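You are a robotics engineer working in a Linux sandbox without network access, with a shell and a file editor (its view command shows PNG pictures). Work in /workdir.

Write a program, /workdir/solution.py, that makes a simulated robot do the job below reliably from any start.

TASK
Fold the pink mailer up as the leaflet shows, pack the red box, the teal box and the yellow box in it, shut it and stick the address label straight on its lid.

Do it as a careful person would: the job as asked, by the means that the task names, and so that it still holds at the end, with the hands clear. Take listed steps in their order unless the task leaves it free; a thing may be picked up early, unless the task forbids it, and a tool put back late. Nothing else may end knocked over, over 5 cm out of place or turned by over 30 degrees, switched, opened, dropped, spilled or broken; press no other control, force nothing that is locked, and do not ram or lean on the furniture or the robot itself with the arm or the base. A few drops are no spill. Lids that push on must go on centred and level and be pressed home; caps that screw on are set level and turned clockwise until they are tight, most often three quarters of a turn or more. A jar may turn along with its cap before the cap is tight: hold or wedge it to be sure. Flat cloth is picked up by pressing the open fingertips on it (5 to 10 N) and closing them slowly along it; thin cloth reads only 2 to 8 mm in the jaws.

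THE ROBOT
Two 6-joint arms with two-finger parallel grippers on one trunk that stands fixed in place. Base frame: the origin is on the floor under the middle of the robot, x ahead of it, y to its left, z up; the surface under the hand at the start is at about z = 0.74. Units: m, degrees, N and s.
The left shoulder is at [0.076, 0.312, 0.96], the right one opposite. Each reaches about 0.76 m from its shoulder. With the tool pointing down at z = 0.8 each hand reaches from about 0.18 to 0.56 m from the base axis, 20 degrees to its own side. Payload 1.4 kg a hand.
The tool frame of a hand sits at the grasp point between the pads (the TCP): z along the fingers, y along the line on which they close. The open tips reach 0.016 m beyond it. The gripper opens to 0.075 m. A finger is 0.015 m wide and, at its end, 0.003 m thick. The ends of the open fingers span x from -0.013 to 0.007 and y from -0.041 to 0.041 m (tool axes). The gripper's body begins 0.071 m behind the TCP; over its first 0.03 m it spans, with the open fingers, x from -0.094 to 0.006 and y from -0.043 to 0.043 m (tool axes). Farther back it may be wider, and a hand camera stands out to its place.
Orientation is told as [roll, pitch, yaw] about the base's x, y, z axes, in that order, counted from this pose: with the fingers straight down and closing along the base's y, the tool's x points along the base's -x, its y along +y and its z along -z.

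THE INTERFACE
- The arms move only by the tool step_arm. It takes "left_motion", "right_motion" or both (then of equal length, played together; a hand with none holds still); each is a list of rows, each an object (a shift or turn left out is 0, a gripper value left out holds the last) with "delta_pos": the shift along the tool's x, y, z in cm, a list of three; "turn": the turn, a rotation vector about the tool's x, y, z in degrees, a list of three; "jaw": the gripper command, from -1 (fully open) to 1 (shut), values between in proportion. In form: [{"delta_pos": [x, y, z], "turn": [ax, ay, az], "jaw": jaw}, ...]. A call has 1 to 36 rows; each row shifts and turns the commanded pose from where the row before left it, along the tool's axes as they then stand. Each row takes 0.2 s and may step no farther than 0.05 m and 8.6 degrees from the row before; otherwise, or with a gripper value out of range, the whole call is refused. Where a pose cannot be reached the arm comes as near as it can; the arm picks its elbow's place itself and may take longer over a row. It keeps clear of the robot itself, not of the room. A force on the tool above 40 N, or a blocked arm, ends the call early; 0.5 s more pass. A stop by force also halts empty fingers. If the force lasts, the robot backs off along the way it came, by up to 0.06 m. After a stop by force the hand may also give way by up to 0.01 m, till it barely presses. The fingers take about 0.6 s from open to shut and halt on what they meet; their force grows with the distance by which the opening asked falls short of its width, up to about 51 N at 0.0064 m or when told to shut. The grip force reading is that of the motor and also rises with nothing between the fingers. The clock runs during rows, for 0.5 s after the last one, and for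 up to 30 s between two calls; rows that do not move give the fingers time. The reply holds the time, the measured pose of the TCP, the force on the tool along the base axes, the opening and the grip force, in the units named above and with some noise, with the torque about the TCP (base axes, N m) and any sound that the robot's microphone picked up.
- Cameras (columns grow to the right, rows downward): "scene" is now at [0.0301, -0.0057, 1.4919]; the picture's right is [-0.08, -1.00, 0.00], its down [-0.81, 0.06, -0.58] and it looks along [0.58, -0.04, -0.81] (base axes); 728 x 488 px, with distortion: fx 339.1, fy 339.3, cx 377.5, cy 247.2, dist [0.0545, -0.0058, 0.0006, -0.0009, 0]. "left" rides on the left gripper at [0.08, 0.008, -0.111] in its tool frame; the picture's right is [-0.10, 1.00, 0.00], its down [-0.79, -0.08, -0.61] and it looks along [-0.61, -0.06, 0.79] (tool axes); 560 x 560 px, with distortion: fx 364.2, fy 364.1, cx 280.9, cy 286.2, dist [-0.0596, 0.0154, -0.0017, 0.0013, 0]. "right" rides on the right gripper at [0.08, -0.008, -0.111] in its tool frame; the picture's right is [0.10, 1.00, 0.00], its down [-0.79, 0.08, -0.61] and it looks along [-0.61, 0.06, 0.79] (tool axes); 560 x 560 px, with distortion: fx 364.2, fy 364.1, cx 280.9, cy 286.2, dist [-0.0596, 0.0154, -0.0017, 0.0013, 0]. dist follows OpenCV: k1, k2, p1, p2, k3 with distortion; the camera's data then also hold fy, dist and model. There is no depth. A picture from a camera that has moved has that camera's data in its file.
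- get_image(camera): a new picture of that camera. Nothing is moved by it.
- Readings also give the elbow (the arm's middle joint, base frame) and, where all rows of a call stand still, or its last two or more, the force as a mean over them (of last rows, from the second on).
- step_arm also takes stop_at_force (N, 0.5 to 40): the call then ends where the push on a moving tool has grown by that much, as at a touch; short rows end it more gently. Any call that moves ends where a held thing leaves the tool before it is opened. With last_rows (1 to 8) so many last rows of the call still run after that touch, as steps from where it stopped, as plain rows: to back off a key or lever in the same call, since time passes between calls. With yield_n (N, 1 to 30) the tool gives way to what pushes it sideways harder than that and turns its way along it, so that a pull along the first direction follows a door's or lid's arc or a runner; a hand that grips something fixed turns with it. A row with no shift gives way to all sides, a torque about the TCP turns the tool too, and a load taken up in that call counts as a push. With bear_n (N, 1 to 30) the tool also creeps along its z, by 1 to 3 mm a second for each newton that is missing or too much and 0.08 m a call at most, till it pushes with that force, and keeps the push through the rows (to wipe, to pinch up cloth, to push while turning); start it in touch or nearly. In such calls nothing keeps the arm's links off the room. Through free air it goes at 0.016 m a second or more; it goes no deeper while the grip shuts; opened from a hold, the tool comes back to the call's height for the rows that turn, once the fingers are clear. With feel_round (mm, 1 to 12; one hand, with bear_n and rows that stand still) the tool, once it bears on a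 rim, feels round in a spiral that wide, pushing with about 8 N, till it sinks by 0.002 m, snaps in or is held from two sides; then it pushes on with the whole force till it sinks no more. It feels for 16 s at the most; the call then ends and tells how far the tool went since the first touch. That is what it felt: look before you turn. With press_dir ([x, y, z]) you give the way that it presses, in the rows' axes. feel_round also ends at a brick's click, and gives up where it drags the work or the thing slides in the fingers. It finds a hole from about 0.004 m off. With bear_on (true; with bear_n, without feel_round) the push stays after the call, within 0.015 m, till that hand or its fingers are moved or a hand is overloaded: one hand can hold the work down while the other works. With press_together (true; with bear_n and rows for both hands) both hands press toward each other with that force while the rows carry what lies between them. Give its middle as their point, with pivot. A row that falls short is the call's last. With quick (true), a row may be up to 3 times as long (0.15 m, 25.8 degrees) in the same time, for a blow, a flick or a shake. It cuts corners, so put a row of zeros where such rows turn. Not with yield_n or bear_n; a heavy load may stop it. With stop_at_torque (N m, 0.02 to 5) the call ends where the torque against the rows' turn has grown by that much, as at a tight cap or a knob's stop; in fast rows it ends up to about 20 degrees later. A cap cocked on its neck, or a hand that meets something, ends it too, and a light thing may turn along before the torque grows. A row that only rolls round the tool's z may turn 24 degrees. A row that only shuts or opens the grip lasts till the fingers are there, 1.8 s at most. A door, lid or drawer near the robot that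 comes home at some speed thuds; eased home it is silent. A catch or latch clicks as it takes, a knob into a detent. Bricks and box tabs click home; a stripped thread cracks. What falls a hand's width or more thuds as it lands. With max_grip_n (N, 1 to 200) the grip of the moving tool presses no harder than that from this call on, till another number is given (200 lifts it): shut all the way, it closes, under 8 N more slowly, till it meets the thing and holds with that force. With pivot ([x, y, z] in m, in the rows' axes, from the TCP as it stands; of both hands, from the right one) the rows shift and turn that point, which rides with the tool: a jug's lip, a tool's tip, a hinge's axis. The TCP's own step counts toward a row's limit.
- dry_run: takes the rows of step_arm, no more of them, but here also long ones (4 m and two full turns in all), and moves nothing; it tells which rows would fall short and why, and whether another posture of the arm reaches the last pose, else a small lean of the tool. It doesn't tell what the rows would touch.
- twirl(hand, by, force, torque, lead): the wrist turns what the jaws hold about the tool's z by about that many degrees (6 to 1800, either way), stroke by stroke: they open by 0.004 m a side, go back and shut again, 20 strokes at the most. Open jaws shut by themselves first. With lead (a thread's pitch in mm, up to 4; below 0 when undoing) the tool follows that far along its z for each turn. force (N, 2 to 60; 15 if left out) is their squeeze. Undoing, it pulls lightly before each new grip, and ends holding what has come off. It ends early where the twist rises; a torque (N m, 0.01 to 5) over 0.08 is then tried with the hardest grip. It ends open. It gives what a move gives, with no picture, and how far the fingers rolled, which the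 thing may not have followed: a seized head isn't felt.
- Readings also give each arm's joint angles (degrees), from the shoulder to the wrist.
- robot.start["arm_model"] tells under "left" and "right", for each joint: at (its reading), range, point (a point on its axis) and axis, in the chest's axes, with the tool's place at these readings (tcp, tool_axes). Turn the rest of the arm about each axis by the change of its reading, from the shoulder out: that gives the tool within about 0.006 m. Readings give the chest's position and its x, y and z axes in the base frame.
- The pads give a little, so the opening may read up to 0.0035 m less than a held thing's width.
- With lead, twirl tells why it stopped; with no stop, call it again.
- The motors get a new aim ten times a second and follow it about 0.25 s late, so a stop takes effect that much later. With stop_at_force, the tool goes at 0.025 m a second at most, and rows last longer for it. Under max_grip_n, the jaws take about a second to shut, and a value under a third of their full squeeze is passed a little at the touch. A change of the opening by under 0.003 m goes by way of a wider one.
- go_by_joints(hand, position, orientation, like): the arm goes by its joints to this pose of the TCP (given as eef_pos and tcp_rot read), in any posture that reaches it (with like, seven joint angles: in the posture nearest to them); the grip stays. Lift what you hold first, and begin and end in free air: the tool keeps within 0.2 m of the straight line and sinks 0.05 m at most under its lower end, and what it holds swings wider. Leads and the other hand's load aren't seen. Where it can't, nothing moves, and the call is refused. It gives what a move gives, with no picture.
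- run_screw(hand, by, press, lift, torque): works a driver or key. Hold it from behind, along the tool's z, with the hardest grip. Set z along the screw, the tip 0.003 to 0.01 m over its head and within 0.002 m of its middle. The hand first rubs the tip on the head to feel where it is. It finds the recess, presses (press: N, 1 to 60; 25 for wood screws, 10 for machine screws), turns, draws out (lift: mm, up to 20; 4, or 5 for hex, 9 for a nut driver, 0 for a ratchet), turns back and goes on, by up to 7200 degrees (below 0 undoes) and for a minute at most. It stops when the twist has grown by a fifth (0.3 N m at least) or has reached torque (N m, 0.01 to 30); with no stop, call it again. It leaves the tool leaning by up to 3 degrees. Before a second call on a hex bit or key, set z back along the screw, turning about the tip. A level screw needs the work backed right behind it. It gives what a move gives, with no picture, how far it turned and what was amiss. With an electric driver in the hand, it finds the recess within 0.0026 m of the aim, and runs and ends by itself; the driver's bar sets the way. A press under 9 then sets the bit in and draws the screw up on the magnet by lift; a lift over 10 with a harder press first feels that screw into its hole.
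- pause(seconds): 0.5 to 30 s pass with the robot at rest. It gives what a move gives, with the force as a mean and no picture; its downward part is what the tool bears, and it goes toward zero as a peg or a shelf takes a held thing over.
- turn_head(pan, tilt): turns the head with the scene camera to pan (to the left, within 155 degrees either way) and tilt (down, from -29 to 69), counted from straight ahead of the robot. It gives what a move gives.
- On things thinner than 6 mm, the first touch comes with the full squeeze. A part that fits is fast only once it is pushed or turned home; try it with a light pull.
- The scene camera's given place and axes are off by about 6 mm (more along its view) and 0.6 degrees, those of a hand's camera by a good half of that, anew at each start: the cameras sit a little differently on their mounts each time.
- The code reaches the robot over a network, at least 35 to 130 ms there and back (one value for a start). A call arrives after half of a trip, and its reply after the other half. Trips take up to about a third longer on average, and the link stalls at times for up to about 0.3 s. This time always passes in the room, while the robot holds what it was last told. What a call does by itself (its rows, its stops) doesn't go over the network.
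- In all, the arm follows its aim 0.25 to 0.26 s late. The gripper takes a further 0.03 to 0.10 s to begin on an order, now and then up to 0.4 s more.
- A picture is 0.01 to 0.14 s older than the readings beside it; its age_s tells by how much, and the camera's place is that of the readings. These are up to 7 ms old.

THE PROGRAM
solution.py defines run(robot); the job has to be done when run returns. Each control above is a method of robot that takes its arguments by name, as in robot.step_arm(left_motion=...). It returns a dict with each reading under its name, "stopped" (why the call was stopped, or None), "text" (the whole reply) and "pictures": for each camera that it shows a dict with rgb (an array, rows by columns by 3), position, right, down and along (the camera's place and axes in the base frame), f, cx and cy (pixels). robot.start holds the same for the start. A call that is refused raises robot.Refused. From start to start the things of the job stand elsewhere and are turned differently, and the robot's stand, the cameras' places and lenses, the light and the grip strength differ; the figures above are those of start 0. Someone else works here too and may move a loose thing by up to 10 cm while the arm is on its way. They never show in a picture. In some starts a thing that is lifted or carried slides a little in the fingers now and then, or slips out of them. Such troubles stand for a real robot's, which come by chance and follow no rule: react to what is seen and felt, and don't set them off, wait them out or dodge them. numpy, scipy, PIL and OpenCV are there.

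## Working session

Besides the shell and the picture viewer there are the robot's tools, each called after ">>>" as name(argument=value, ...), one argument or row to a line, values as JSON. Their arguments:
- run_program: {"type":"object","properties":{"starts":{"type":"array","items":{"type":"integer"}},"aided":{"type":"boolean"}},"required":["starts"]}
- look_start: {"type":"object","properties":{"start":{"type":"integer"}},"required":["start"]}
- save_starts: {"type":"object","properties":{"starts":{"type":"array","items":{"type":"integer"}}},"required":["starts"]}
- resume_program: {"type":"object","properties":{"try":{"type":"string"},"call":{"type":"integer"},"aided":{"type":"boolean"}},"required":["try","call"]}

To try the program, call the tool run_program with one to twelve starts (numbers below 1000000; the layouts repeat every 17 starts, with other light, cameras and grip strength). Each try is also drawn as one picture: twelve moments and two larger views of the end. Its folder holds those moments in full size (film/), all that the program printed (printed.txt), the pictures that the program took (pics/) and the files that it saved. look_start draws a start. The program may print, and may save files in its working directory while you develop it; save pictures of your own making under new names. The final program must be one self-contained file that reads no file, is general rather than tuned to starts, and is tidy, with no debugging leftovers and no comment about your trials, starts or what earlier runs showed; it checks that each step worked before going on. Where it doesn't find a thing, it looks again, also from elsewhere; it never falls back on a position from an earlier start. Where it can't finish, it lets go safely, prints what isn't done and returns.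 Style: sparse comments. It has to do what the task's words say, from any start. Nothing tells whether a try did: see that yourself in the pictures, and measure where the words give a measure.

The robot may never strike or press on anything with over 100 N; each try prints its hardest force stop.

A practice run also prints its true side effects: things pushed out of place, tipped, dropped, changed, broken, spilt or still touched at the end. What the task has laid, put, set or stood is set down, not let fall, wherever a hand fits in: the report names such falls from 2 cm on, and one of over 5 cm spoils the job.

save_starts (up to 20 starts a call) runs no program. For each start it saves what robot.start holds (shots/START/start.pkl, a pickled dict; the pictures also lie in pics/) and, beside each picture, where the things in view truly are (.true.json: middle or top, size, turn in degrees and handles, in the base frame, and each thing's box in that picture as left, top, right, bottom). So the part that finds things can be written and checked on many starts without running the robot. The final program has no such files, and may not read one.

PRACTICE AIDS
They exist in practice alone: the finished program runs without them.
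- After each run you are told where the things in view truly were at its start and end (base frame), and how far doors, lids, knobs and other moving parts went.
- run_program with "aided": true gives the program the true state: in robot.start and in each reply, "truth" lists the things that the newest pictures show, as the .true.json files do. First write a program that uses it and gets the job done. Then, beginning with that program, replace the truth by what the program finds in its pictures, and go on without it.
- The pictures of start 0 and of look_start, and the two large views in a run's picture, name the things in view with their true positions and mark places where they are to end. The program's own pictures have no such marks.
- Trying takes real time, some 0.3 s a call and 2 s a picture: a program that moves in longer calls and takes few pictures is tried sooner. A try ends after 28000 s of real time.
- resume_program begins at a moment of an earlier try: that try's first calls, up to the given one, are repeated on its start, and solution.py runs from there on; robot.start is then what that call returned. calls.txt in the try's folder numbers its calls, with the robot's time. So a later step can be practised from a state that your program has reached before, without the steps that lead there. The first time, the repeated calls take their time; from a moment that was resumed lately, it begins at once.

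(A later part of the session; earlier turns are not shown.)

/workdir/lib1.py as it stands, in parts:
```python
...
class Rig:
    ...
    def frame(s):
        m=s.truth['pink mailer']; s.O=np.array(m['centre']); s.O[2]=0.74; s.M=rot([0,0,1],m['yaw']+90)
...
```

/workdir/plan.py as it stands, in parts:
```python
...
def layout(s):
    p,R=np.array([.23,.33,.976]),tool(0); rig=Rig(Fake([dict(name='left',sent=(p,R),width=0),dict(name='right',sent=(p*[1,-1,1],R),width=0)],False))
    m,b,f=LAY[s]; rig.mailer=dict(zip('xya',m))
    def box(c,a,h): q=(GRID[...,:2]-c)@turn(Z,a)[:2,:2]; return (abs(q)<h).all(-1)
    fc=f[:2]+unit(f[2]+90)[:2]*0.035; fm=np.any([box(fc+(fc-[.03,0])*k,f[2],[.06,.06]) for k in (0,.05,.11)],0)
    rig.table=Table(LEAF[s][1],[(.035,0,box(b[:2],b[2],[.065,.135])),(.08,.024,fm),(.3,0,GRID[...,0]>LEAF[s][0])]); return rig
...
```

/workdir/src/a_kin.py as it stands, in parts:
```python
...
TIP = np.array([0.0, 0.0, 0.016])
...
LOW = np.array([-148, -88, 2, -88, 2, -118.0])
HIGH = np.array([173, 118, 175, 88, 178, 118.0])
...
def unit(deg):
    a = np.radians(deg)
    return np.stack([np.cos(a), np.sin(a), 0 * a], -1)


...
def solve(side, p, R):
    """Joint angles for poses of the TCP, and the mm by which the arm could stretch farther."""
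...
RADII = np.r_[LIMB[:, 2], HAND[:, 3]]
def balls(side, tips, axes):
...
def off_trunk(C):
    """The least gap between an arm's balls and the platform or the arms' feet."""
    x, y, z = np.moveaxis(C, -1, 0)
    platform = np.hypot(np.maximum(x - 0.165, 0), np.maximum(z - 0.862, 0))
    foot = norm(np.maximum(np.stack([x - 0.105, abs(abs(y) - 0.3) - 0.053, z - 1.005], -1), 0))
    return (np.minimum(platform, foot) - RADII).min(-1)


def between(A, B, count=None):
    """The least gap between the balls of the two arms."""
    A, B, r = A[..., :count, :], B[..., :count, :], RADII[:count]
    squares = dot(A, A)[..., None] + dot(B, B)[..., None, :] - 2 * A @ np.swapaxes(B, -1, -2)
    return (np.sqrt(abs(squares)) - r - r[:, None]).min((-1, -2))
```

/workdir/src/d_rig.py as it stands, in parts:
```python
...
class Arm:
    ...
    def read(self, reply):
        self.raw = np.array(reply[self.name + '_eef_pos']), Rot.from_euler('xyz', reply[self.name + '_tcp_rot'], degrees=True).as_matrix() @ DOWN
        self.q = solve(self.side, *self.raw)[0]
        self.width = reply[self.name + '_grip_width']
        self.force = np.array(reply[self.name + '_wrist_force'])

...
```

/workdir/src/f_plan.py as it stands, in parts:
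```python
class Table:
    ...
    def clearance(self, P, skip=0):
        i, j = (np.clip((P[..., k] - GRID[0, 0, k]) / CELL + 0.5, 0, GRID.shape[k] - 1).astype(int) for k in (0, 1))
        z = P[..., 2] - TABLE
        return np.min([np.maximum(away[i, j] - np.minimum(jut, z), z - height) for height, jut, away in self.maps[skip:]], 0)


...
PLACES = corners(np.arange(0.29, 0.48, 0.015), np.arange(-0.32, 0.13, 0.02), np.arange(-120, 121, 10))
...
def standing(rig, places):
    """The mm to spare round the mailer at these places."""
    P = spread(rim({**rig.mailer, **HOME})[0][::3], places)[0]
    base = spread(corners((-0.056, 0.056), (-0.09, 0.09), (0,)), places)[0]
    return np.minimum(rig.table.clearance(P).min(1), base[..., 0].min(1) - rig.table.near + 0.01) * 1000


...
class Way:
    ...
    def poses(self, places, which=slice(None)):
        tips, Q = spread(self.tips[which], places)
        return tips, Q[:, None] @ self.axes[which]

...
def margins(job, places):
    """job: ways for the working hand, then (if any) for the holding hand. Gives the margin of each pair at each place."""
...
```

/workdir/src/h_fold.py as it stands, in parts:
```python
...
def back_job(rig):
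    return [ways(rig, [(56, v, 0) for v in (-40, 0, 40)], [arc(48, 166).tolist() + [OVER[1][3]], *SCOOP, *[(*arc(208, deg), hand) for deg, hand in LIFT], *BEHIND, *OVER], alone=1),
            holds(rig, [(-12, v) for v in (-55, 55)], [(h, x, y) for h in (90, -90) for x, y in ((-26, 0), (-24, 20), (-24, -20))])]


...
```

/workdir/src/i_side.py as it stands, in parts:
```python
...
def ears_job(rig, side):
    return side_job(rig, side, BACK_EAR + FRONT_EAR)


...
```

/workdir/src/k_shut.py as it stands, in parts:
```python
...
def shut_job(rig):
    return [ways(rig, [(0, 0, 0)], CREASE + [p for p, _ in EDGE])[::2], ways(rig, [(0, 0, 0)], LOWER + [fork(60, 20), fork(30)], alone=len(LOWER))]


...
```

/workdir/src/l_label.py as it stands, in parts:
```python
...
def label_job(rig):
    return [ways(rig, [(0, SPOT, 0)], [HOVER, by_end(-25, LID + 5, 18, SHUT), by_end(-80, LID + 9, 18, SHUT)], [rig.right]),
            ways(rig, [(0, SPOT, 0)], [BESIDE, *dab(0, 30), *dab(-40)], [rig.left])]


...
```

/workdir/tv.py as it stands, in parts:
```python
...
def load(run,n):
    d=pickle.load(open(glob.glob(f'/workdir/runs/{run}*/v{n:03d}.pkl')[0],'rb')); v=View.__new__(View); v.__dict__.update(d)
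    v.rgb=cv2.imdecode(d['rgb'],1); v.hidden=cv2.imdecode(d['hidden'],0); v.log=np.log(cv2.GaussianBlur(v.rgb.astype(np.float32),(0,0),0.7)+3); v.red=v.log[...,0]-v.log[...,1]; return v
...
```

```bash
cd /workdir && cat src/c_vis.py ed.py show.py && sed -n 1,60p tv.py
```

```text
class View:
    """A picture with the pose of its camera. An error e shifts that by e[:3] and turns it by e[3:]."""

    def __init__(self, pic):
        self.rgb = pic['rgb']
        self.K = np.array([[pic['f'], 0, pic['cx']], [0, pic.get('fy', pic['f']), pic['cy']], [0, 0, 1.0]])
        self.D = np.array(pic.get('dist', [0] * 5), float)
        self.R = Rot.from_matrix(np.array([pic['right'], pic['down'], pic['along']], float).T).as_matrix()
        self.p = np.array(pic['position'], float)
        self.pivot = np.zeros(3)
        self.log = np.log(cv2.GaussianBlur(self.rgb.astype(np.float32), (0, 0), 0.7) + 3)
        self.red = self.log[..., 0] - self.log[..., 1]
        self.hidden = np.zeros(self.red.shape, np.uint8)

    def moved(self, e):
        if e is None:
            return self.p, self.R
        Q = turn(e[3:])
        return self.p + self.pivot - Q @ self.pivot + e[:3], Q @ self.R

    def project(self, P, e=None):
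        p, R = self.moved(e)
        C = (np.reshape(P, (-1, 3)) - p) @ R
        x, y = (C[:, :2] / np.maximum(C[:, 2:], 0.01)).T
        r = np.minimum(x * x + y * y, 2.2)
        k1, k2, p1, p2, k3 = self.D
        bent = np.c_[x * k + 2 * p1 * x * y + p2 * (r + 2 * x * x), y * k + p1 * (r + 2 * y * y) + 2 * p2 * x * y]
        return (bent * self.K[[0, 1], [0, 1]] + self.K[:2, 2]).reshape(np.shape(P)[:-1] + (2,))

    def onto(self, uv, z):
        flat = cv2.undistortPoints(np.array(uv, float).reshape(-1, 1, 2), self.K, self.D).reshape(-1, 2)
        rays = np.c_[flat, np.ones(len(flat))] @ self.R.T
        return self.p + rays * ((z - self.p[2]) / rays[:, 2])[:, None]

    @staticmethod
    def sample(img, uv):
        uv = np.asarray(uv, np.float32)
        grid = uv[:, None] if uv.ndim == 2 else uv
        out = cv2.remap(img, grid[..., 0], grid[..., 1], cv2.INTER_LINEAR, borderMode=cv2.BORDER_REPLICATE)
        return out.reshape(uv.shape[:-1] + img.shape[2:])

    def open_at(self, uv):
        h, w = self.red.shape
        return (uv > 2).all(-1) & (uv < [w - 3, h - 3]).all(-1) & (self.sample(self.hidden, uv) == 0)

    def fill(self, polygons, e=None):
        mask = np.zeros(self.red.shape, np.uint8)
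        for P in polygons:
            P = np.linspace(P, np.roll(P, -1, 0), 5, endpoint=False).transpose(1, 0, 2).reshape(-1, 3)
            cv2.fillPoly(mask, [np.round(np.clip(self.project(P, e), -4000, 4000) * 8).astype(np.int32)], 255, shift=3)
        return mask

    def hide(self, parts):
        for P in parts:
            P = P[(P - self.p) @ self.R[:, 2] > 0.02]
            if len(P) > 2:
                cv2.fillConvexPoly(self.hidden, cv2.convexHull(np.clip(self.project(P), -4000, 4000).astype(np.int32)), 255)
        self.hidden = cv2.dilate(self.hidden, np.ones((7, 7), np.uint8))


def silhouette(view, state, e=None):
    """Rim points of the mailer that should stand out against the room: index, pixel, outward normal."""
    P, along = rim(state)
    uv = view.project(P, e)
    n = (view.project(P + along * 0.001, e) - uv)[:, ::-1] * [1, -1]
    n /= norm(n)[:, None] + 1e-9
    mask = view.fill(outlines(state), e)
    ahead, behind = (np.max([view.sample(mask, uv + n * s * k) for k in (2.5, 5)], 0) > 127 for s in (1, -1))
    n[ahead] *= -1
    i = np.flatnonzero((ahead != behind) & view.open_at(uv) & ((P - view.p) @ view.R[:, 2] > 0.03))
    return i, uv[i], n[i]


def find_edges(view, uv, n, reach):
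    """How far along n the picture goes from pink to something bright that is not pink."""
    t = np.arange(-reach - 3, reach + 4.0)
    line = uv[:, None] + n[:, None] * t[:, None]
    red, light, seen = view.sample(view.red, line), view.sample(view.log[..., 0], line), view.open_at(line)
    slope = red[:, 2:-4] - red[:, 4:-2]
    gain = light[:, 6:] - light[:, :-6]
    least = np.where(light[:, 6:] > np.log(250), 0.06, 0.11)
    ok = (red[:, :-6] - red[:, 6:] > least) & (gain > -0.3) & (gain < 0.9) & seen[:, 6:] & seen[:, :-6]
    score = np.where(ok, slope, 0) * np.exp(-0.8 * (t[3:-3] / reach) ** 2)
    r, k = np.arange(len(uv)), score.argmax(1)
    a, b, c = (slope[r, np.clip(k + d, 0, 2 * reach)] for d in (-1, 0, 1))
    return k - reach + np.clip((a - c) / (2 * np.minimum(a - 2 * b + c, -1e-6)), -0.5, 0.5), score[r, k] > 0.006


class Fit:
    """Fits the values named in `free` (name: how far it may be off) and the camera's error to the silhouette."""

    def __init__(self, view, state, free, camera, reaches=(24, 16, 10, 6, 4)):
        self.start, self.keys = dict(state), list(free)
        self.scale = np.array(list(free.values()) + [camera[0]] * 3 + [camera[1]] * 3)
        self.state, self.e, self.count, self.share = dict(state), np.zeros(6), 0, 0.0
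        x = np.zeros(len(self.scale))
        for reach in reaches:
            i, uv, n = silhouette(view, *self.unpack(x))
            if len(i) < 15:
                return
            d, ok = find_edges(view, uv, n, reach)
            if ok.sum() < 15:
                return
            i, n, goal = i[ok], n[ok], (uv + n * d[:, None])[ok]

            def miss(x):
                state, e = self.unpack(x)
                return ((view.project(rim(state)[0][i], e) - goal) * n).sum(1)
            r = miss(x)
            J = np.array([miss(x + 0.01 * u) - r for u in np.eye(len(x))]).T / 0.01
            step = np.zeros(len(x))
            for part in (0.5, 0.3, 0.2, 0.2):
                soft = max(part * reach, 1.5)
                w = (1 + ((r + J @ step) / soft) ** 2) ** -2 / (1.5 + 0.4 * soft) ** 2
                info = J.T @ (J * w[:, None])
                step = -np.linalg.solve(info + np.eye(len(x)), J.T @ (w * r) + x)
            x = x + step
        self.state, self.e = self.unpack(x)
        self.info = info / np.outer(self.scale, self.scale)
        self.spread = dict(zip(self.keys, np.sqrt(np.diag(np.linalg.inv(info + np.eye(len(x))))) * self.scale))
        self.edges = i, goal, n, miss(x)
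        self.count = (abs(self.edges[3]) < 2).sum()
        self.share = self.count / len(ok)

    def unpack(self, x):
        x = x * self.scale
        return {**self.start, **{k: self.start.get(k, 0) + d for k, d in zip(self.keys, x)}}, x[-6:]


CELL = 0.004
GRID = np.stack(np.meshgrid(np.arange(0.0, 0.9, CELL), np.arange(-0.8, 0.7, CELL), [TABLE], indexing='ij'), -1)[:, :, 0]


def table_colour(view):
    uv = view.project(GRID[70:140, 70:290])
    colours = view.sample(view.log, uv)[view.open_at(uv)]
    bright = colours[colours[:, 1] > np.percentile(colours[:, 1], 90) - 0.25]
    red = bright[:, 0] - bright[:, 1]
    return np.median(bright[red < np.percentile(red, 15) + 0.06], 0)


def pinkness(view):
    """1 where the picture shows the mailer's pink, -1 where it does not, 0 where the robot is in the way."""
    r, g, b = np.moveaxis(view.log - table_colour(view), -1, 0)
    pink = (r - g > 0.13) & (r - g < 0.45) & (r > -0.75) & (b - g > -0.12) & (b - g < 0.45 * (r - g) + 0.03)
    return (np.where(pink, 1, -1) * (view.hidden == 0)).astype(np.float32)


def locate(view, state, angles, radius):
    """Slides the mailer's silhouette over the pink of a scene picture, to within `radius` of its last place."""
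    uv = view.project(GRID)
    votes = np.maximum(view.sample(pinkness(view), uv), -0.7) * view.open_at(uv)
    pad = int(radius / CELL)
    votes = cv2.copyMakeBorder(votes, pad, pad, pad, pad, cv2.BORDER_CONSTANT, value=0)
    best = (-np.inf, state)
    for a in angles:
        shape = (view.sample(view.fill(outlines({**state, 'a': a})), uv) / 255).astype(np.float32)
        _, score, _, (j, i) = cv2.minMaxLoc(cv2.matchTemplate(votes, shape, cv2.TM_CCORR))
        if score > best[0]:
            best = (score, {**state, 'x': state['x'] + (i - pad) * CELL, 'y': state['y'] + (j - pad) * CELL, 'a': wrap(a)})
    return best[1]


def unfold(view, state, free):
    """Tries the creases that may be far off one by one, for the silhouette that covers the pink best."""
    votes, start = pinkness(view), state
    for name in 2 * [name for name in NAMES if free.get(name, 0) >= 6]:
        offs = np.linspace(-4, 4, 17)
        tries = [{**state, name: start.get(name, 0) + free[name] * k} for k in offs]
        state = tries[np.argmax([votes[view.fill(outlines(s)) > 0].sum() for s in tries] - 3 * offs ** 2)]
    return state
def sub(path, a, b, new):
    s=open(path).read(); i=s.index(a); j=s.index(b, i) if b else len(s); open(path,'w').write(s[:i]+new+s[j:])
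def rep(path, a, b):
    s=open(path).read(); assert s.count(a)==1, (path, a, s.count(a)); open(path,'w').write(s.replace(a,b))
A,B,C,D,E,F,G,H,I,J,K,L,M=sorted(__import__('glob').glob('/workdir/src/*.py'))
exec(open('/workdir/tv.py').read())
# show.py run cols scale n...   (scene views are cropped about the mailer); n with 'o' draws the model
a=sys.argv; ims=[]
for n in a[4:]:
    v=load(a[1],int(n.rstrip('ot'))); im=draw(v,tstate(v) if n[-1]=='t' else v.state) if n[-1] in 'ot' else v.rgb[:,:,::-1].copy()
    if v.cam=='scene':
        c=v.project(np.array([v.state['x'],v.state['y'],0.8])).astype(int); x=int(np.clip(c[0]-140,0,448)); y=int(np.clip(c[1]-160,0,208)); im=cv2.resize(im[y:y+280,x:x+280],(560,560),interpolation=cv2.INTER_CUBIC)
    cv2.putText(im,n+' '+v.cam,(4,22),0,0.8,(0,255,255),2); ims.append(im)
sheet(ims,int(a[2]),float(a[3]))
import pickle,glob,sys,os,json,time
for f in sorted(glob.glob('/workdir/src/*.py')):
    exec(compile(open(f).read(),f,'exec'))
np.set_printoptions(precision=4,suppress=True,linewidth=200)
def draw(v,S,fit=None,sc=1):
    im=cv2.resize(v.rgb[:,:,::-1].copy(),None,fx=sc,fy=sc,interpolation=cv2.INTER_CUBIC); e=None if fit is None else fit.e
    cs,_=cv2.findContours(cv2.resize(v.hidden,None,fx=sc,fy=sc),cv2.RETR_LIST,cv2.CHAIN_APPROX_NONE); cv2.drawContours(im,cs,-1,(0,200,200),1)
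    for p in v.project(rim(S)[0],e): cv2.circle(im,tuple(np.clip((p+.5)*sc,-9999,9999).astype(int).tolist()),1,(255,80,0),-1)
    if fit is not None and fit.count:
        for p,r in zip(fit.edges[1],fit.edges[3]): cv2.circle(im,tuple(((p+.5)*sc).astype(int).tolist()),1,(0,255,0) if abs(r)<2 else (0,0,255),-1)
    return im
def sheet(ims,cols,sc=1,path='/workdir/tmp/a.png'):
    ims=[cv2.resize(i,None,fx=sc,fy=sc,interpolation=cv2.INTER_AREA) for i in ims]; H=max(i.shape[0] for i in ims); W=max(i.shape[1] for i in ims)
    ims=[cv2.copyMakeBorder(i,0,H-i.shape[0],0,W-i.shape[1],cv2.BORDER_CONSTANT) for i in ims]
    while len(ims)%cols: ims.append(np.zeros_like(ims[0]))
    cv2.imwrite(path,np.vstack([np.hstack(ims[k:k+cols]) for k in range(0,len(ims),cols)]))
def load(run,n):
    d=pickle.load(open(glob.glob(f'/workdir/runs/{run}*/v{n:03d}.pkl')[0],'rb')); v=View.__new__(View); v.__dict__.update(d)
    v.rgb=cv2.imdecode(d['rgb'],1); v.hidden=cv2.imdecode(d['hidden'],0); v.log=np.log(cv2.GaussianBlur(v.rgb.astype(np.float32),(0,0),0.7)+3); v.red=v.log[...,0]-v.log[...,1]; return v
TN={'front':'front wall','back':'back wall','lid':'lid','flap':'tuck flap'}
for n,w in (('L','left '),('R','right ')): TN.update({n+'front ear':w+'front ear',n+'back ear':w+'back ear',n+'outer':w+'outer wall',n+'top':w+'wall top',n+'inner':w+'inner wall',n+'wing':w+'lid wing'})
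def tstate(v): return {**v.state,**{k:v.truth[t]['now'] for k,t in TN.items() if t in v.truth}}
def shot(s):
    st=pickle.load(open(f'/workdir/shots/{s}/start.pkl','rb')); v=View(st['pictures']['scene']); arms=Arm('left',st),Arm('right',st); v.hide(arms[0].parts()+arms[1].parts())
    T={t['name']:t for t in (lambda j: j if isinstance(j,list) else j.get('things',j))(json.load(open(glob.glob(f'/workdir/shots/{s}/pics/*scene.true.json')[0])))}
    return v,T
```

```bash
cd /workdir && cat >> plan.py <<'E'
def terms(way,place):
    P=np.array([place],float); tips,axes=way.poses(P); tips,axes=tips[0],axes[0]; arm=way.arm; rig=way.frame.rig
    q,st=solve(arm.side,tips-axes@TIP,axes); m=np.minimum(q-LOW,HIGH-q); k=np.unravel_index(m.argmin(),m.shape)
    C=balls(arm.side,tips,axes); cl=rig.table.clearance(C)-RADII; kc=np.unravel_index(cl.argmin(),cl.shape); tr=off_trunk(C)
    return f"{arm.name[0]}{way.frame.flip:+d} {way.points[0][3] if isinstance(way.points[0][3],tuple) else ''} j{k[1]}@{k[0]}:{m.min():.0f} st@{st.argmin()}:{st.min()+5:.0f} cl{kc[1]}@{kc[0]}:{cl.min()*700:.0f} tr@{tr.argmin()}:{(tr.min()-.012)*700:.0f}"
def pair(a,b,place):
    P=np.array([place],float); left=unit(90-P[:,2]); apart=a.wrists[:,None]-b.wrists
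    crossed=((left@apart.reshape(-1,3).T*a.arm.side).min(1)+0.05)*500
    A,B=(balls(w.arm.side,*w.poses(P))[0][w.alone:] for w in (a,b)); g=between(A[:,None],B[None],-3)
    return f"cross {crossed[0]:.0f} gap{np.unravel_index(g.argmin(),g.shape)[0]},{np.unravel_index(g.argmin(),g.shape)[1]}:{(g.min()-.015)*500:.0f}"
def explain(rig,job,place=None,n=1):
    P=PLACES[standing(rig,PLACES)>8] if place is None else np.array([place],float); S=margins(job,P)
    for f in np.argsort(-S,None)[:n]:
        k,i,j=np.unravel_index(f,S.shape); print('  ',(P[k]*[1000,1000,1]).round(),S[k,i,j].round(),'|',terms(job[0][i],P[k]),*(['|',terms(job[1][j],P[k]),'|',pair(job[0][i],job[1][j],P[k])] if len(job)>1 else []))
E
cat > t2.py <<'E'
exec(open('/workdir/plan.py').read())
for s in (0,2,3,4,5,10,16):
    rig=layout(s); print(s); rig.mailer['front']=80
    explain(rig,back_job(rig),n=1); rig.mailer.update(back=80,lid=-3)
    explain(rig,ears_job(rig,-1),n=2)
    rig.mailer.update({n+p:90 for n in 'LR' for p in ('outer','top','inner','front ear','back ear')})
    explain(rig,label_job(rig),n=1); explain(rig,shut_job(rig),n=1)
E
python3 t2.py
```

```text
0
   [395.  60. -70.] 8.0 | r+1 (90, 22, 0) j3@12:12 st@12:14 cl15@1:15 tr@0:96 | l+1 (-90, -24, -20) j5@0:9 st@0:295 cl4@0:11 tr@0:8 | cross 38 gap18,0:22
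   [470. -20. -10.] 4.0 | r-1 (0, 0, 40) j5@7:26 st@0:26 cl15@0:4 tr@9:40 | l-1 (-90, 0, -5) j5@0:10 st@0:92 cl12@1:40 tr@1:138 | cross 132 gap7,1:4
   [470. -20. -10.] 4.0 | r-1 (0, 0, 40) j5@7:26 st@0:26 cl15@0:4 tr@9:40 | l-1 (-90, 0, -20) j5@0:15 st@0:113 cl10@1:28 tr@0:137 | cross 154 gap7,1:21
   [380. 120.  80.] 11.0 | r-1 (-90, -78, 0) j5@2:11 st@1:240 cl2@2:34 tr@2:35 | l+1 (-90, 30, 0) j3@0:26 st@0:88 cl16@1:32 tr@6:93 | cross 119 gap0,6:11
   [470.  60. 100.] 12.0 | r+1 (0, 0, 0, 40) j3@0:27 st@0:43 cl8@6:41 tr@9:166 | l+1 (-90, 50, 0) j4@9:30 st@8:31 cl12@9:15 tr@9:110 | cross 152 gap10,1:12
2
   [ 425. -100.   70.] 5.0 | l-1 (90, 22, 0) j3@9:13 st@9:5 cl12@1:5 tr@0:90 | r+1 (-90, -24, -20) j3@0:28 st@0:31 cl7@0:12 tr@0:155 | cross 98 gap8,0:12
   [470.  20. -10.] 9.0 | r-1 (0, 0, 40) j5@7:22 st@0:31 cl15@0:9 tr@9:40 | l-1 (-90, 0, -20) j5@0:21 st@0:123 cl10@1:32 tr@0:137 | cross 154 gap15,0:21
   [470.  20. -10.] 5.0 | r-1 (0, 0, 40) j5@7:22 st@0:31 cl15@0:9 tr@9:40 | l-1 (-90, 0, -5) j5@0:15 st@0:108 cl10@1:46 tr@1:138 | cross 132 gap7,1:4
   [365. 120.  80.] 11.0 | r-1 (-90, -78, 0) j3@0:11 st@1:251 cl2@2:23 tr@2:26 | l+1 (-90, 30, 0) j3@0:28 st@0:103 cl12@2:39 tr@6:84 | cross 119 gap0,6:11
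   [ 380.   60. -100.] 12.0 | l+1 (0, 0, 0, 40) j5@0:22 st@0:136 cl8@5:14 tr@4:106 | r-1 (-90, 50, 0) j3@8:37 st@8:42 cl8@9:52 tr@9:48 | cross 152 gap10,1:12
3
   [395. -60. -70.] 11.0 | r+1 (90, 22, 0) j3@12:11 st@12:35 cl8@1:26 tr@0:70 | l+1 (-90, -26, 0) j5@0:15 st@0:188 cl15@0:18 tr@0:30 | cross 59 gap18,0:14
   [ 425. -140.  -40.] 3.0 | r-1 (0, 0, 40) j2@4:8 st@0:204 cl13@0:3 tr@11:5 | l-1 (-90, 0, -20) j3@0:12 st@0:10 cl12@1:17 tr@1:145 | cross 134 gap15,0:12
   [ 470. -180.  -20.] 1.0 | r-1 (0, 0, 40) j3@0:24 st@0:28 cl15@0:1 tr@9:30 | l-1 (-90, 0, -20) j5@0:10 st@0:14 cl12@1:17 tr@0:158 | cross 151 gap15,0:20
   [ 335. -140.  100.] 2.0 | r+1 (-90, -78, 0) j3@2:4 st@2:80 cl5@2:12 tr@1:70 | l-1 (-90, 30, 0) j5@0:2 st@5:33 cl15@2:42 tr@0:44 | cross 119 gap0,6:11
   [ 365. -220. -110.] 12.0 | l+1 (0, 0, 0, 40) j3@0:34 st@10:21 cl8@5:14 tr@10:104 | r-1 (-90, 50, 0) j3@0:14 st@0:152 cl8@9:24 tr@9:21 | cross 150 gap10,1:12
4
   [395.  40. -70.] 8.0 | r+1 (90, 22, 0) j3@12:11 st@12:14 cl11@1:8 tr@0:96 | l+1 (-90, -24, -20) j5@0:11 st@0:278 cl4@0:11 tr@0:8 | cross 38 gap18,0:22
   [470. -40. -10.] 2.0 | r-1 (0, 0, 40) j5@7:29 st@0:22 cl13@4:2 tr@9:40 | l-1 (-90, 0, -20) j5@0:12 st@0:106 cl10@1:36 tr@0:137 | cross 154 gap15,0:21
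   [470. -40. -10.] 2.0 | r-1 (0, 0, 40) j5@7:29 st@0:22 cl13@4:2 tr@9:40 | l-1 (-90, 0, -5) j5@0:8 st@0:83 cl10@1:50 tr@1:138 | cross 132 gap7,1:4
   [365. 120.  80.] 11.0 | r-1 (-90, -78, 0) j3@0:11 st@1:251 cl2@2:23 tr@2:26 | l+1 (-90, 30, 0) j3@0:28 st@0:103 cl16@2:28 tr@6:84 | cross 119 gap0,6:11
   [470.  80. 100.] 12.0 | r+1 (0, 0, 0, 40) j3@0:28 st@0:39 cl8@0:55 tr@9:167 | l+1 (-90, 50, 0) j3@0:29 st@8:38 cl12@9:15 tr@9:110 | cross 152 gap10,1:12
5
   [ 395.  -40. -110.] 15.0 | r+1 (90, 22, 0) j3@9:15 st@9:38 cl13@2:15 tr@1:27 | l+1 (90, -24, -20) j2@0:58 st@0:187 cl14@0:18 tr@0:33 | cross 78 gap8,0:14
   [ 350. -240.    0.] -0.0 | r-1 (0, 0, 40) j3@0:-0 st@0:9 cl15@1:-29 tr@11:2 | l-1 (90, 0, -20) j3@0:31 st@0:16 cl13@0:41 tr@1:35 | cross 111 gap15,1:-0
   [ 380. -140.    0.] -0.0 | r-1 (0, 0, 40) j3@0:15 st@0:26 cl15@0:1 tr@9:9 | l-1 (90, 0, -20) j3@0:45 st@0:82 cl8@1:53 tr@1:56 | cross 111 gap15,1:-0
   [335. -40. 110.] 5.0 | r+1 (-90, -78, 0) j3@2:9 st@2:58 cl3@2:72 tr@1:90 | l-1 (-90, 30, 0) j5@0:5 st@5:112 cl13@0:29 tr@0:29 | cross 106 gap0,6:11
   [380.  20.  90.] 12.0 | r+1 (0, 0, 0, 40) j4@0:51 st@10:176 cl16@10:77 tr@5:97 | l+1 (-90, 50, 0) j4@9:29 st@8:80 cl12@9:15 tr@9:68 | cross 150 gap10,1:12
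10
   [395. -60.  70.] 4.0 | l-1 (90, 22, 0) j3@12:22 st@9:48 cl16@1:4 tr@0:70 | r+1 (90, -24, 20) j5@0:9 st@0:295 cl4@0:11 tr@0:8 | cross 45 gap18,0:16
   [365.  60. -20.] -0.0 | r-1 (0, 0, 40) j5@7:-0 st@15:166 cl13@0:-7 tr@13:-4 | l-1 (90, 0, -20) j5@1:37 st@0:191 cl8@1:53 tr@1:51 | cross 112 gap15,0:-6
   [365.  60. -20.] -0.0 | r-1 (0, 0, 40) j5@7:-0 st@15:166 cl13@0:-7 tr@13:-4 | l-1 (-90, 0, -5) j5@0:27 st@0:194 cl12@1:48 tr@1:80 | cross 130 gap15,0:-4
   [365. 120.  80.] 11.0 | r-1 (-90, -78, 0) j3@0:11 st@1:251 cl2@2:23 tr@2:26 | l+1 (-90, 30, 0) j3@0:28 st@0:103 cl12@1:47 tr@6:84 | cross 119 gap0,6:11
   [365.   0.  90.] 12.0 | r+1 (0, 0, 0, 40) j2@5:49 st@0:193 cl8@2:13 tr@5:87 | l+1 (-90, 50, 0) j4@9:31 st@8:81 cl7@9:57 tr@9:58 | cross 150 gap10,1:12
16
   [410.   0. -80.] 14.0 | r+1 (90, 22, 0) j3@12:14 st@9:15 cl5@1:15 tr@4:123 | l+1 (90, -24, -20) j2@0:49 st@0:221 cl12@0:15 tr@0:16 | cross 57 gap18,0:16
   [ 455. -120.  -10.] 2.0 | r-1 (0, 0, 40) j3@0:19 st@0:14 cl4@6:10 tr@9:31 | l-1 (-90, 0, -20) j5@0:2 st@0:85 cl10@1:36 tr@0:127 | cross 154 gap15,0:20
   [ 470. -120.  -20.] 1.0 | r-1 (0, 0, 40) j5@7:29 st@0:56 cl15@0:1 tr@9:30 | l-1 (-90, 0, -20) j5@0:16 st@0:45 cl12@1:32 tr@0:158 | cross 151 gap15,0:21
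   [335. -40. 110.] 5.0 | r+1 (-90, -78, 0) j3@2:9 st@2:58 cl3@2:62 tr@1:90 | l-1 (-90, 30, 0) j5@0:5 st@5:112 cl13@0:29 tr@0:29 | cross 106 gap0,6:11
   [470.  40.  90.] 12.0 | r+1 (0, 0, 0, 40) j3@0:43 st@10:87 cl5@0:76 tr@5:155 | l+1 (-90, 50, 0) j3@0:16 st@8:13 cl12@9:15 tr@9:130 | cross 150 gap10,1:12
```

```bash
cd /workdir && grep -n -A4 "def label_job" old/src_084/l_label.py; grep -n -A14 "^def margins" old/src_084/f_plan.py; ls runs | tail -15; grep -i -E "ways|goal|stuck|slope|M[0-9]" runs/083*/printed.txt | head -20 | cut -c1-200; python3 - <<'E'
import json,glob
j=json.load(open(glob.glob('/workdir/shots/11/pics/*scene.true.json')[0]))
j=j if isinstance(j,list) else j.get('things',j)
for t in j:
    if 'mailer ' not in t['name']: print({k:v for k,v in t.items() if k!='box'})
E
```

```text
70:def label_job(rig):
71-    return [ways(rig, [(0, SPOT, 0)], [HOVER, by_end(-25, LID + 5, 18, SHUT), by_end(-80, LID + 9, 18, SHUT)], [rig.right]),
72-            ways(rig, [(0, SPOT, 0)], [BESIDE, *dab(0, 30), *dab(-40)], [rig.left])]
73-
74-
84:def margins(job, places):
85-    """job: ways for the working hand, then (if any) for the holding hand. Gives the margin of each pair at each place."""
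86-    work = np.array([way.margin(places) for way in job[0]]).T[:, :, None]
87-    if len(job) == 1:
88-        return work
89-    score = np.minimum(work, np.array([way.margin(places) for way in job[1]]).T[:, None])
90-    left = unit(90 - places[:, 2])
91-    for (i, a), (j, b) in product(enumerate(job[0]), enumerate(job[1])):
92-        apart = (a.wrists[:, None] - b.wrists).reshape(-1, 3)
93-        crossed = (left @ apart.T * a.arm.side).min(1) + 0.05
94-        score[:, i, j] = np.minimum(score[:, i, j], np.minimum(norm(apart).min() - 0.14, crossed) * 500) if a.arm is not b.arm else -99
95-    return score
96-
97-
98-def slide(rig, goal, count=24):
081_start11
082_start11
083_start11
084_start0
084_start1
084_start2
084_start3
084_start4
084_start5
084_start6
084_start7
085_start0
085_start1
085_start2
085_start3
   ways (np.int64(0), np.int64(0)) 19.57
   slope 20
peeled   r c [-358 -134 148] d [0 0 0] w 0.4 F [0 0 -1] | M355,-22,78 BW90 LID92 TF88
lay      r c [-22 -21 68] d [0 0 0] w 0.4 F [0 1 -1] | M355,-22,78 BW90 LID92 TF88
dab      l c [0 -22 62] d [4 6 0] w 0 F [3 1 8] | M355,-22,78 BW90 LID92 TF88
out      r c [-68 -22 72] d [0 1 0] w 10.3 F [1 0 -1] | M355,-22,78 BW91 LID92 TF88
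dab      l c [2 -22 62] d [2 0 0] w 0 F [1 0 8] | M355,-22,78 BW91 LID92 TF88
dab      l c [7 -22 62] d [-1 2 0] w 0 F [0 0 7] | M355,-22,78 BW91 LID92 TF88
dab      l c [12 -22 62] d [-1 1 0] w 0 F [1 1 7] | M355,-22,78 BW91 LID92 TF88
dab      l c [17 -22 62] d [-3 2 0] w 0 F [0 0 7] | M355,-22,78 BW91 LID92 TF88
dab      l c [22 -22 62] d [-2 3 0] w 0 F [0 0 6] | M355,-22,78 BW91 LID92 TF88
dab      l c [27 -22 62] d [-3 1 0] w 0 F [0 -1 7] | M355,-22,78 BW91 LID92 TF88
dab      l c [32 -22 62] d [-2 3 1] w 0 F [0 0 7] | M355,-22,78 BW91 LID92 TF88
dab      l c [37 -22 62] d [-1 2 1] w 0 F [0 1 8] | M355,-22,78 BW91 LID91 TF88
dab      l c [-2 -22 62] d [1 2 -1] w 0 F [2 0 11] | M355,-22,78 BW91 LID91 TF88
dab      l c [-7 -22 62] d [3 2 -1] w 0 F [1 -1 10] | M355,-22,78 BW91 LID91 TF88
dab      l c [-12 -22 62] d [4 4 -1] w 0 F [1 1 8] | M355,-22,78 BW91 LID91 TF88
dab      l c [-17 -22 62] d [2 1 -1] w 0 F [2 0 10] | M355,-22,78 BW91 LID91 TF88
dab      l c [-22 -22 62] d [5 3 -1] w 0 F [1 -2 9] | M355,-22,78 BW91 LID91 TF88
dab      l c [-27 -22 62] d [4 4 -1] w 0 F [2 2 7] | M355,-22,78 BW91 LID91 TF88
{'name': 'pink mailer', 'centre': [0.423, 0.003, 0.741], 'size': [0.181, 0.112, 0.002], 'yaw': -123.0, 'tilt': 0, 'foot_top_z': [0.74, 0.742]}
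{'name': 'red box', 'centre': [0.363, 0.278, 0.759], 'size': [0.1, 0.04, 0.018], 'yaw': 95.0, 'tilt': 0, 'foot_top_z': [0.75, 0.768]}
{'name': 'teal box', 'centre': [0.447, 0.285, 0.76], 'size': [0.05, 0.05, 0.02], 'yaw': 95.0, 'tilt': 0, 'foot_top_z': [0.75, 0.77]}
{'name': 'yellow box', 'centre': [0.532, 0.292, 0.759], 'size': [0.055, 0.045, 0.018], 'yaw': 95.0, 'tilt': 0, 'foot_top_z': [0.75, 0.768]}
{'name': 'address label', 'centre': [0.436, -0.399, 0.815], 'size': [0.05, 0.08, 0.0], 'yaw': -88.0, 'tilt': 0, 'foot_top_z': [0.815, 0.816]}
```

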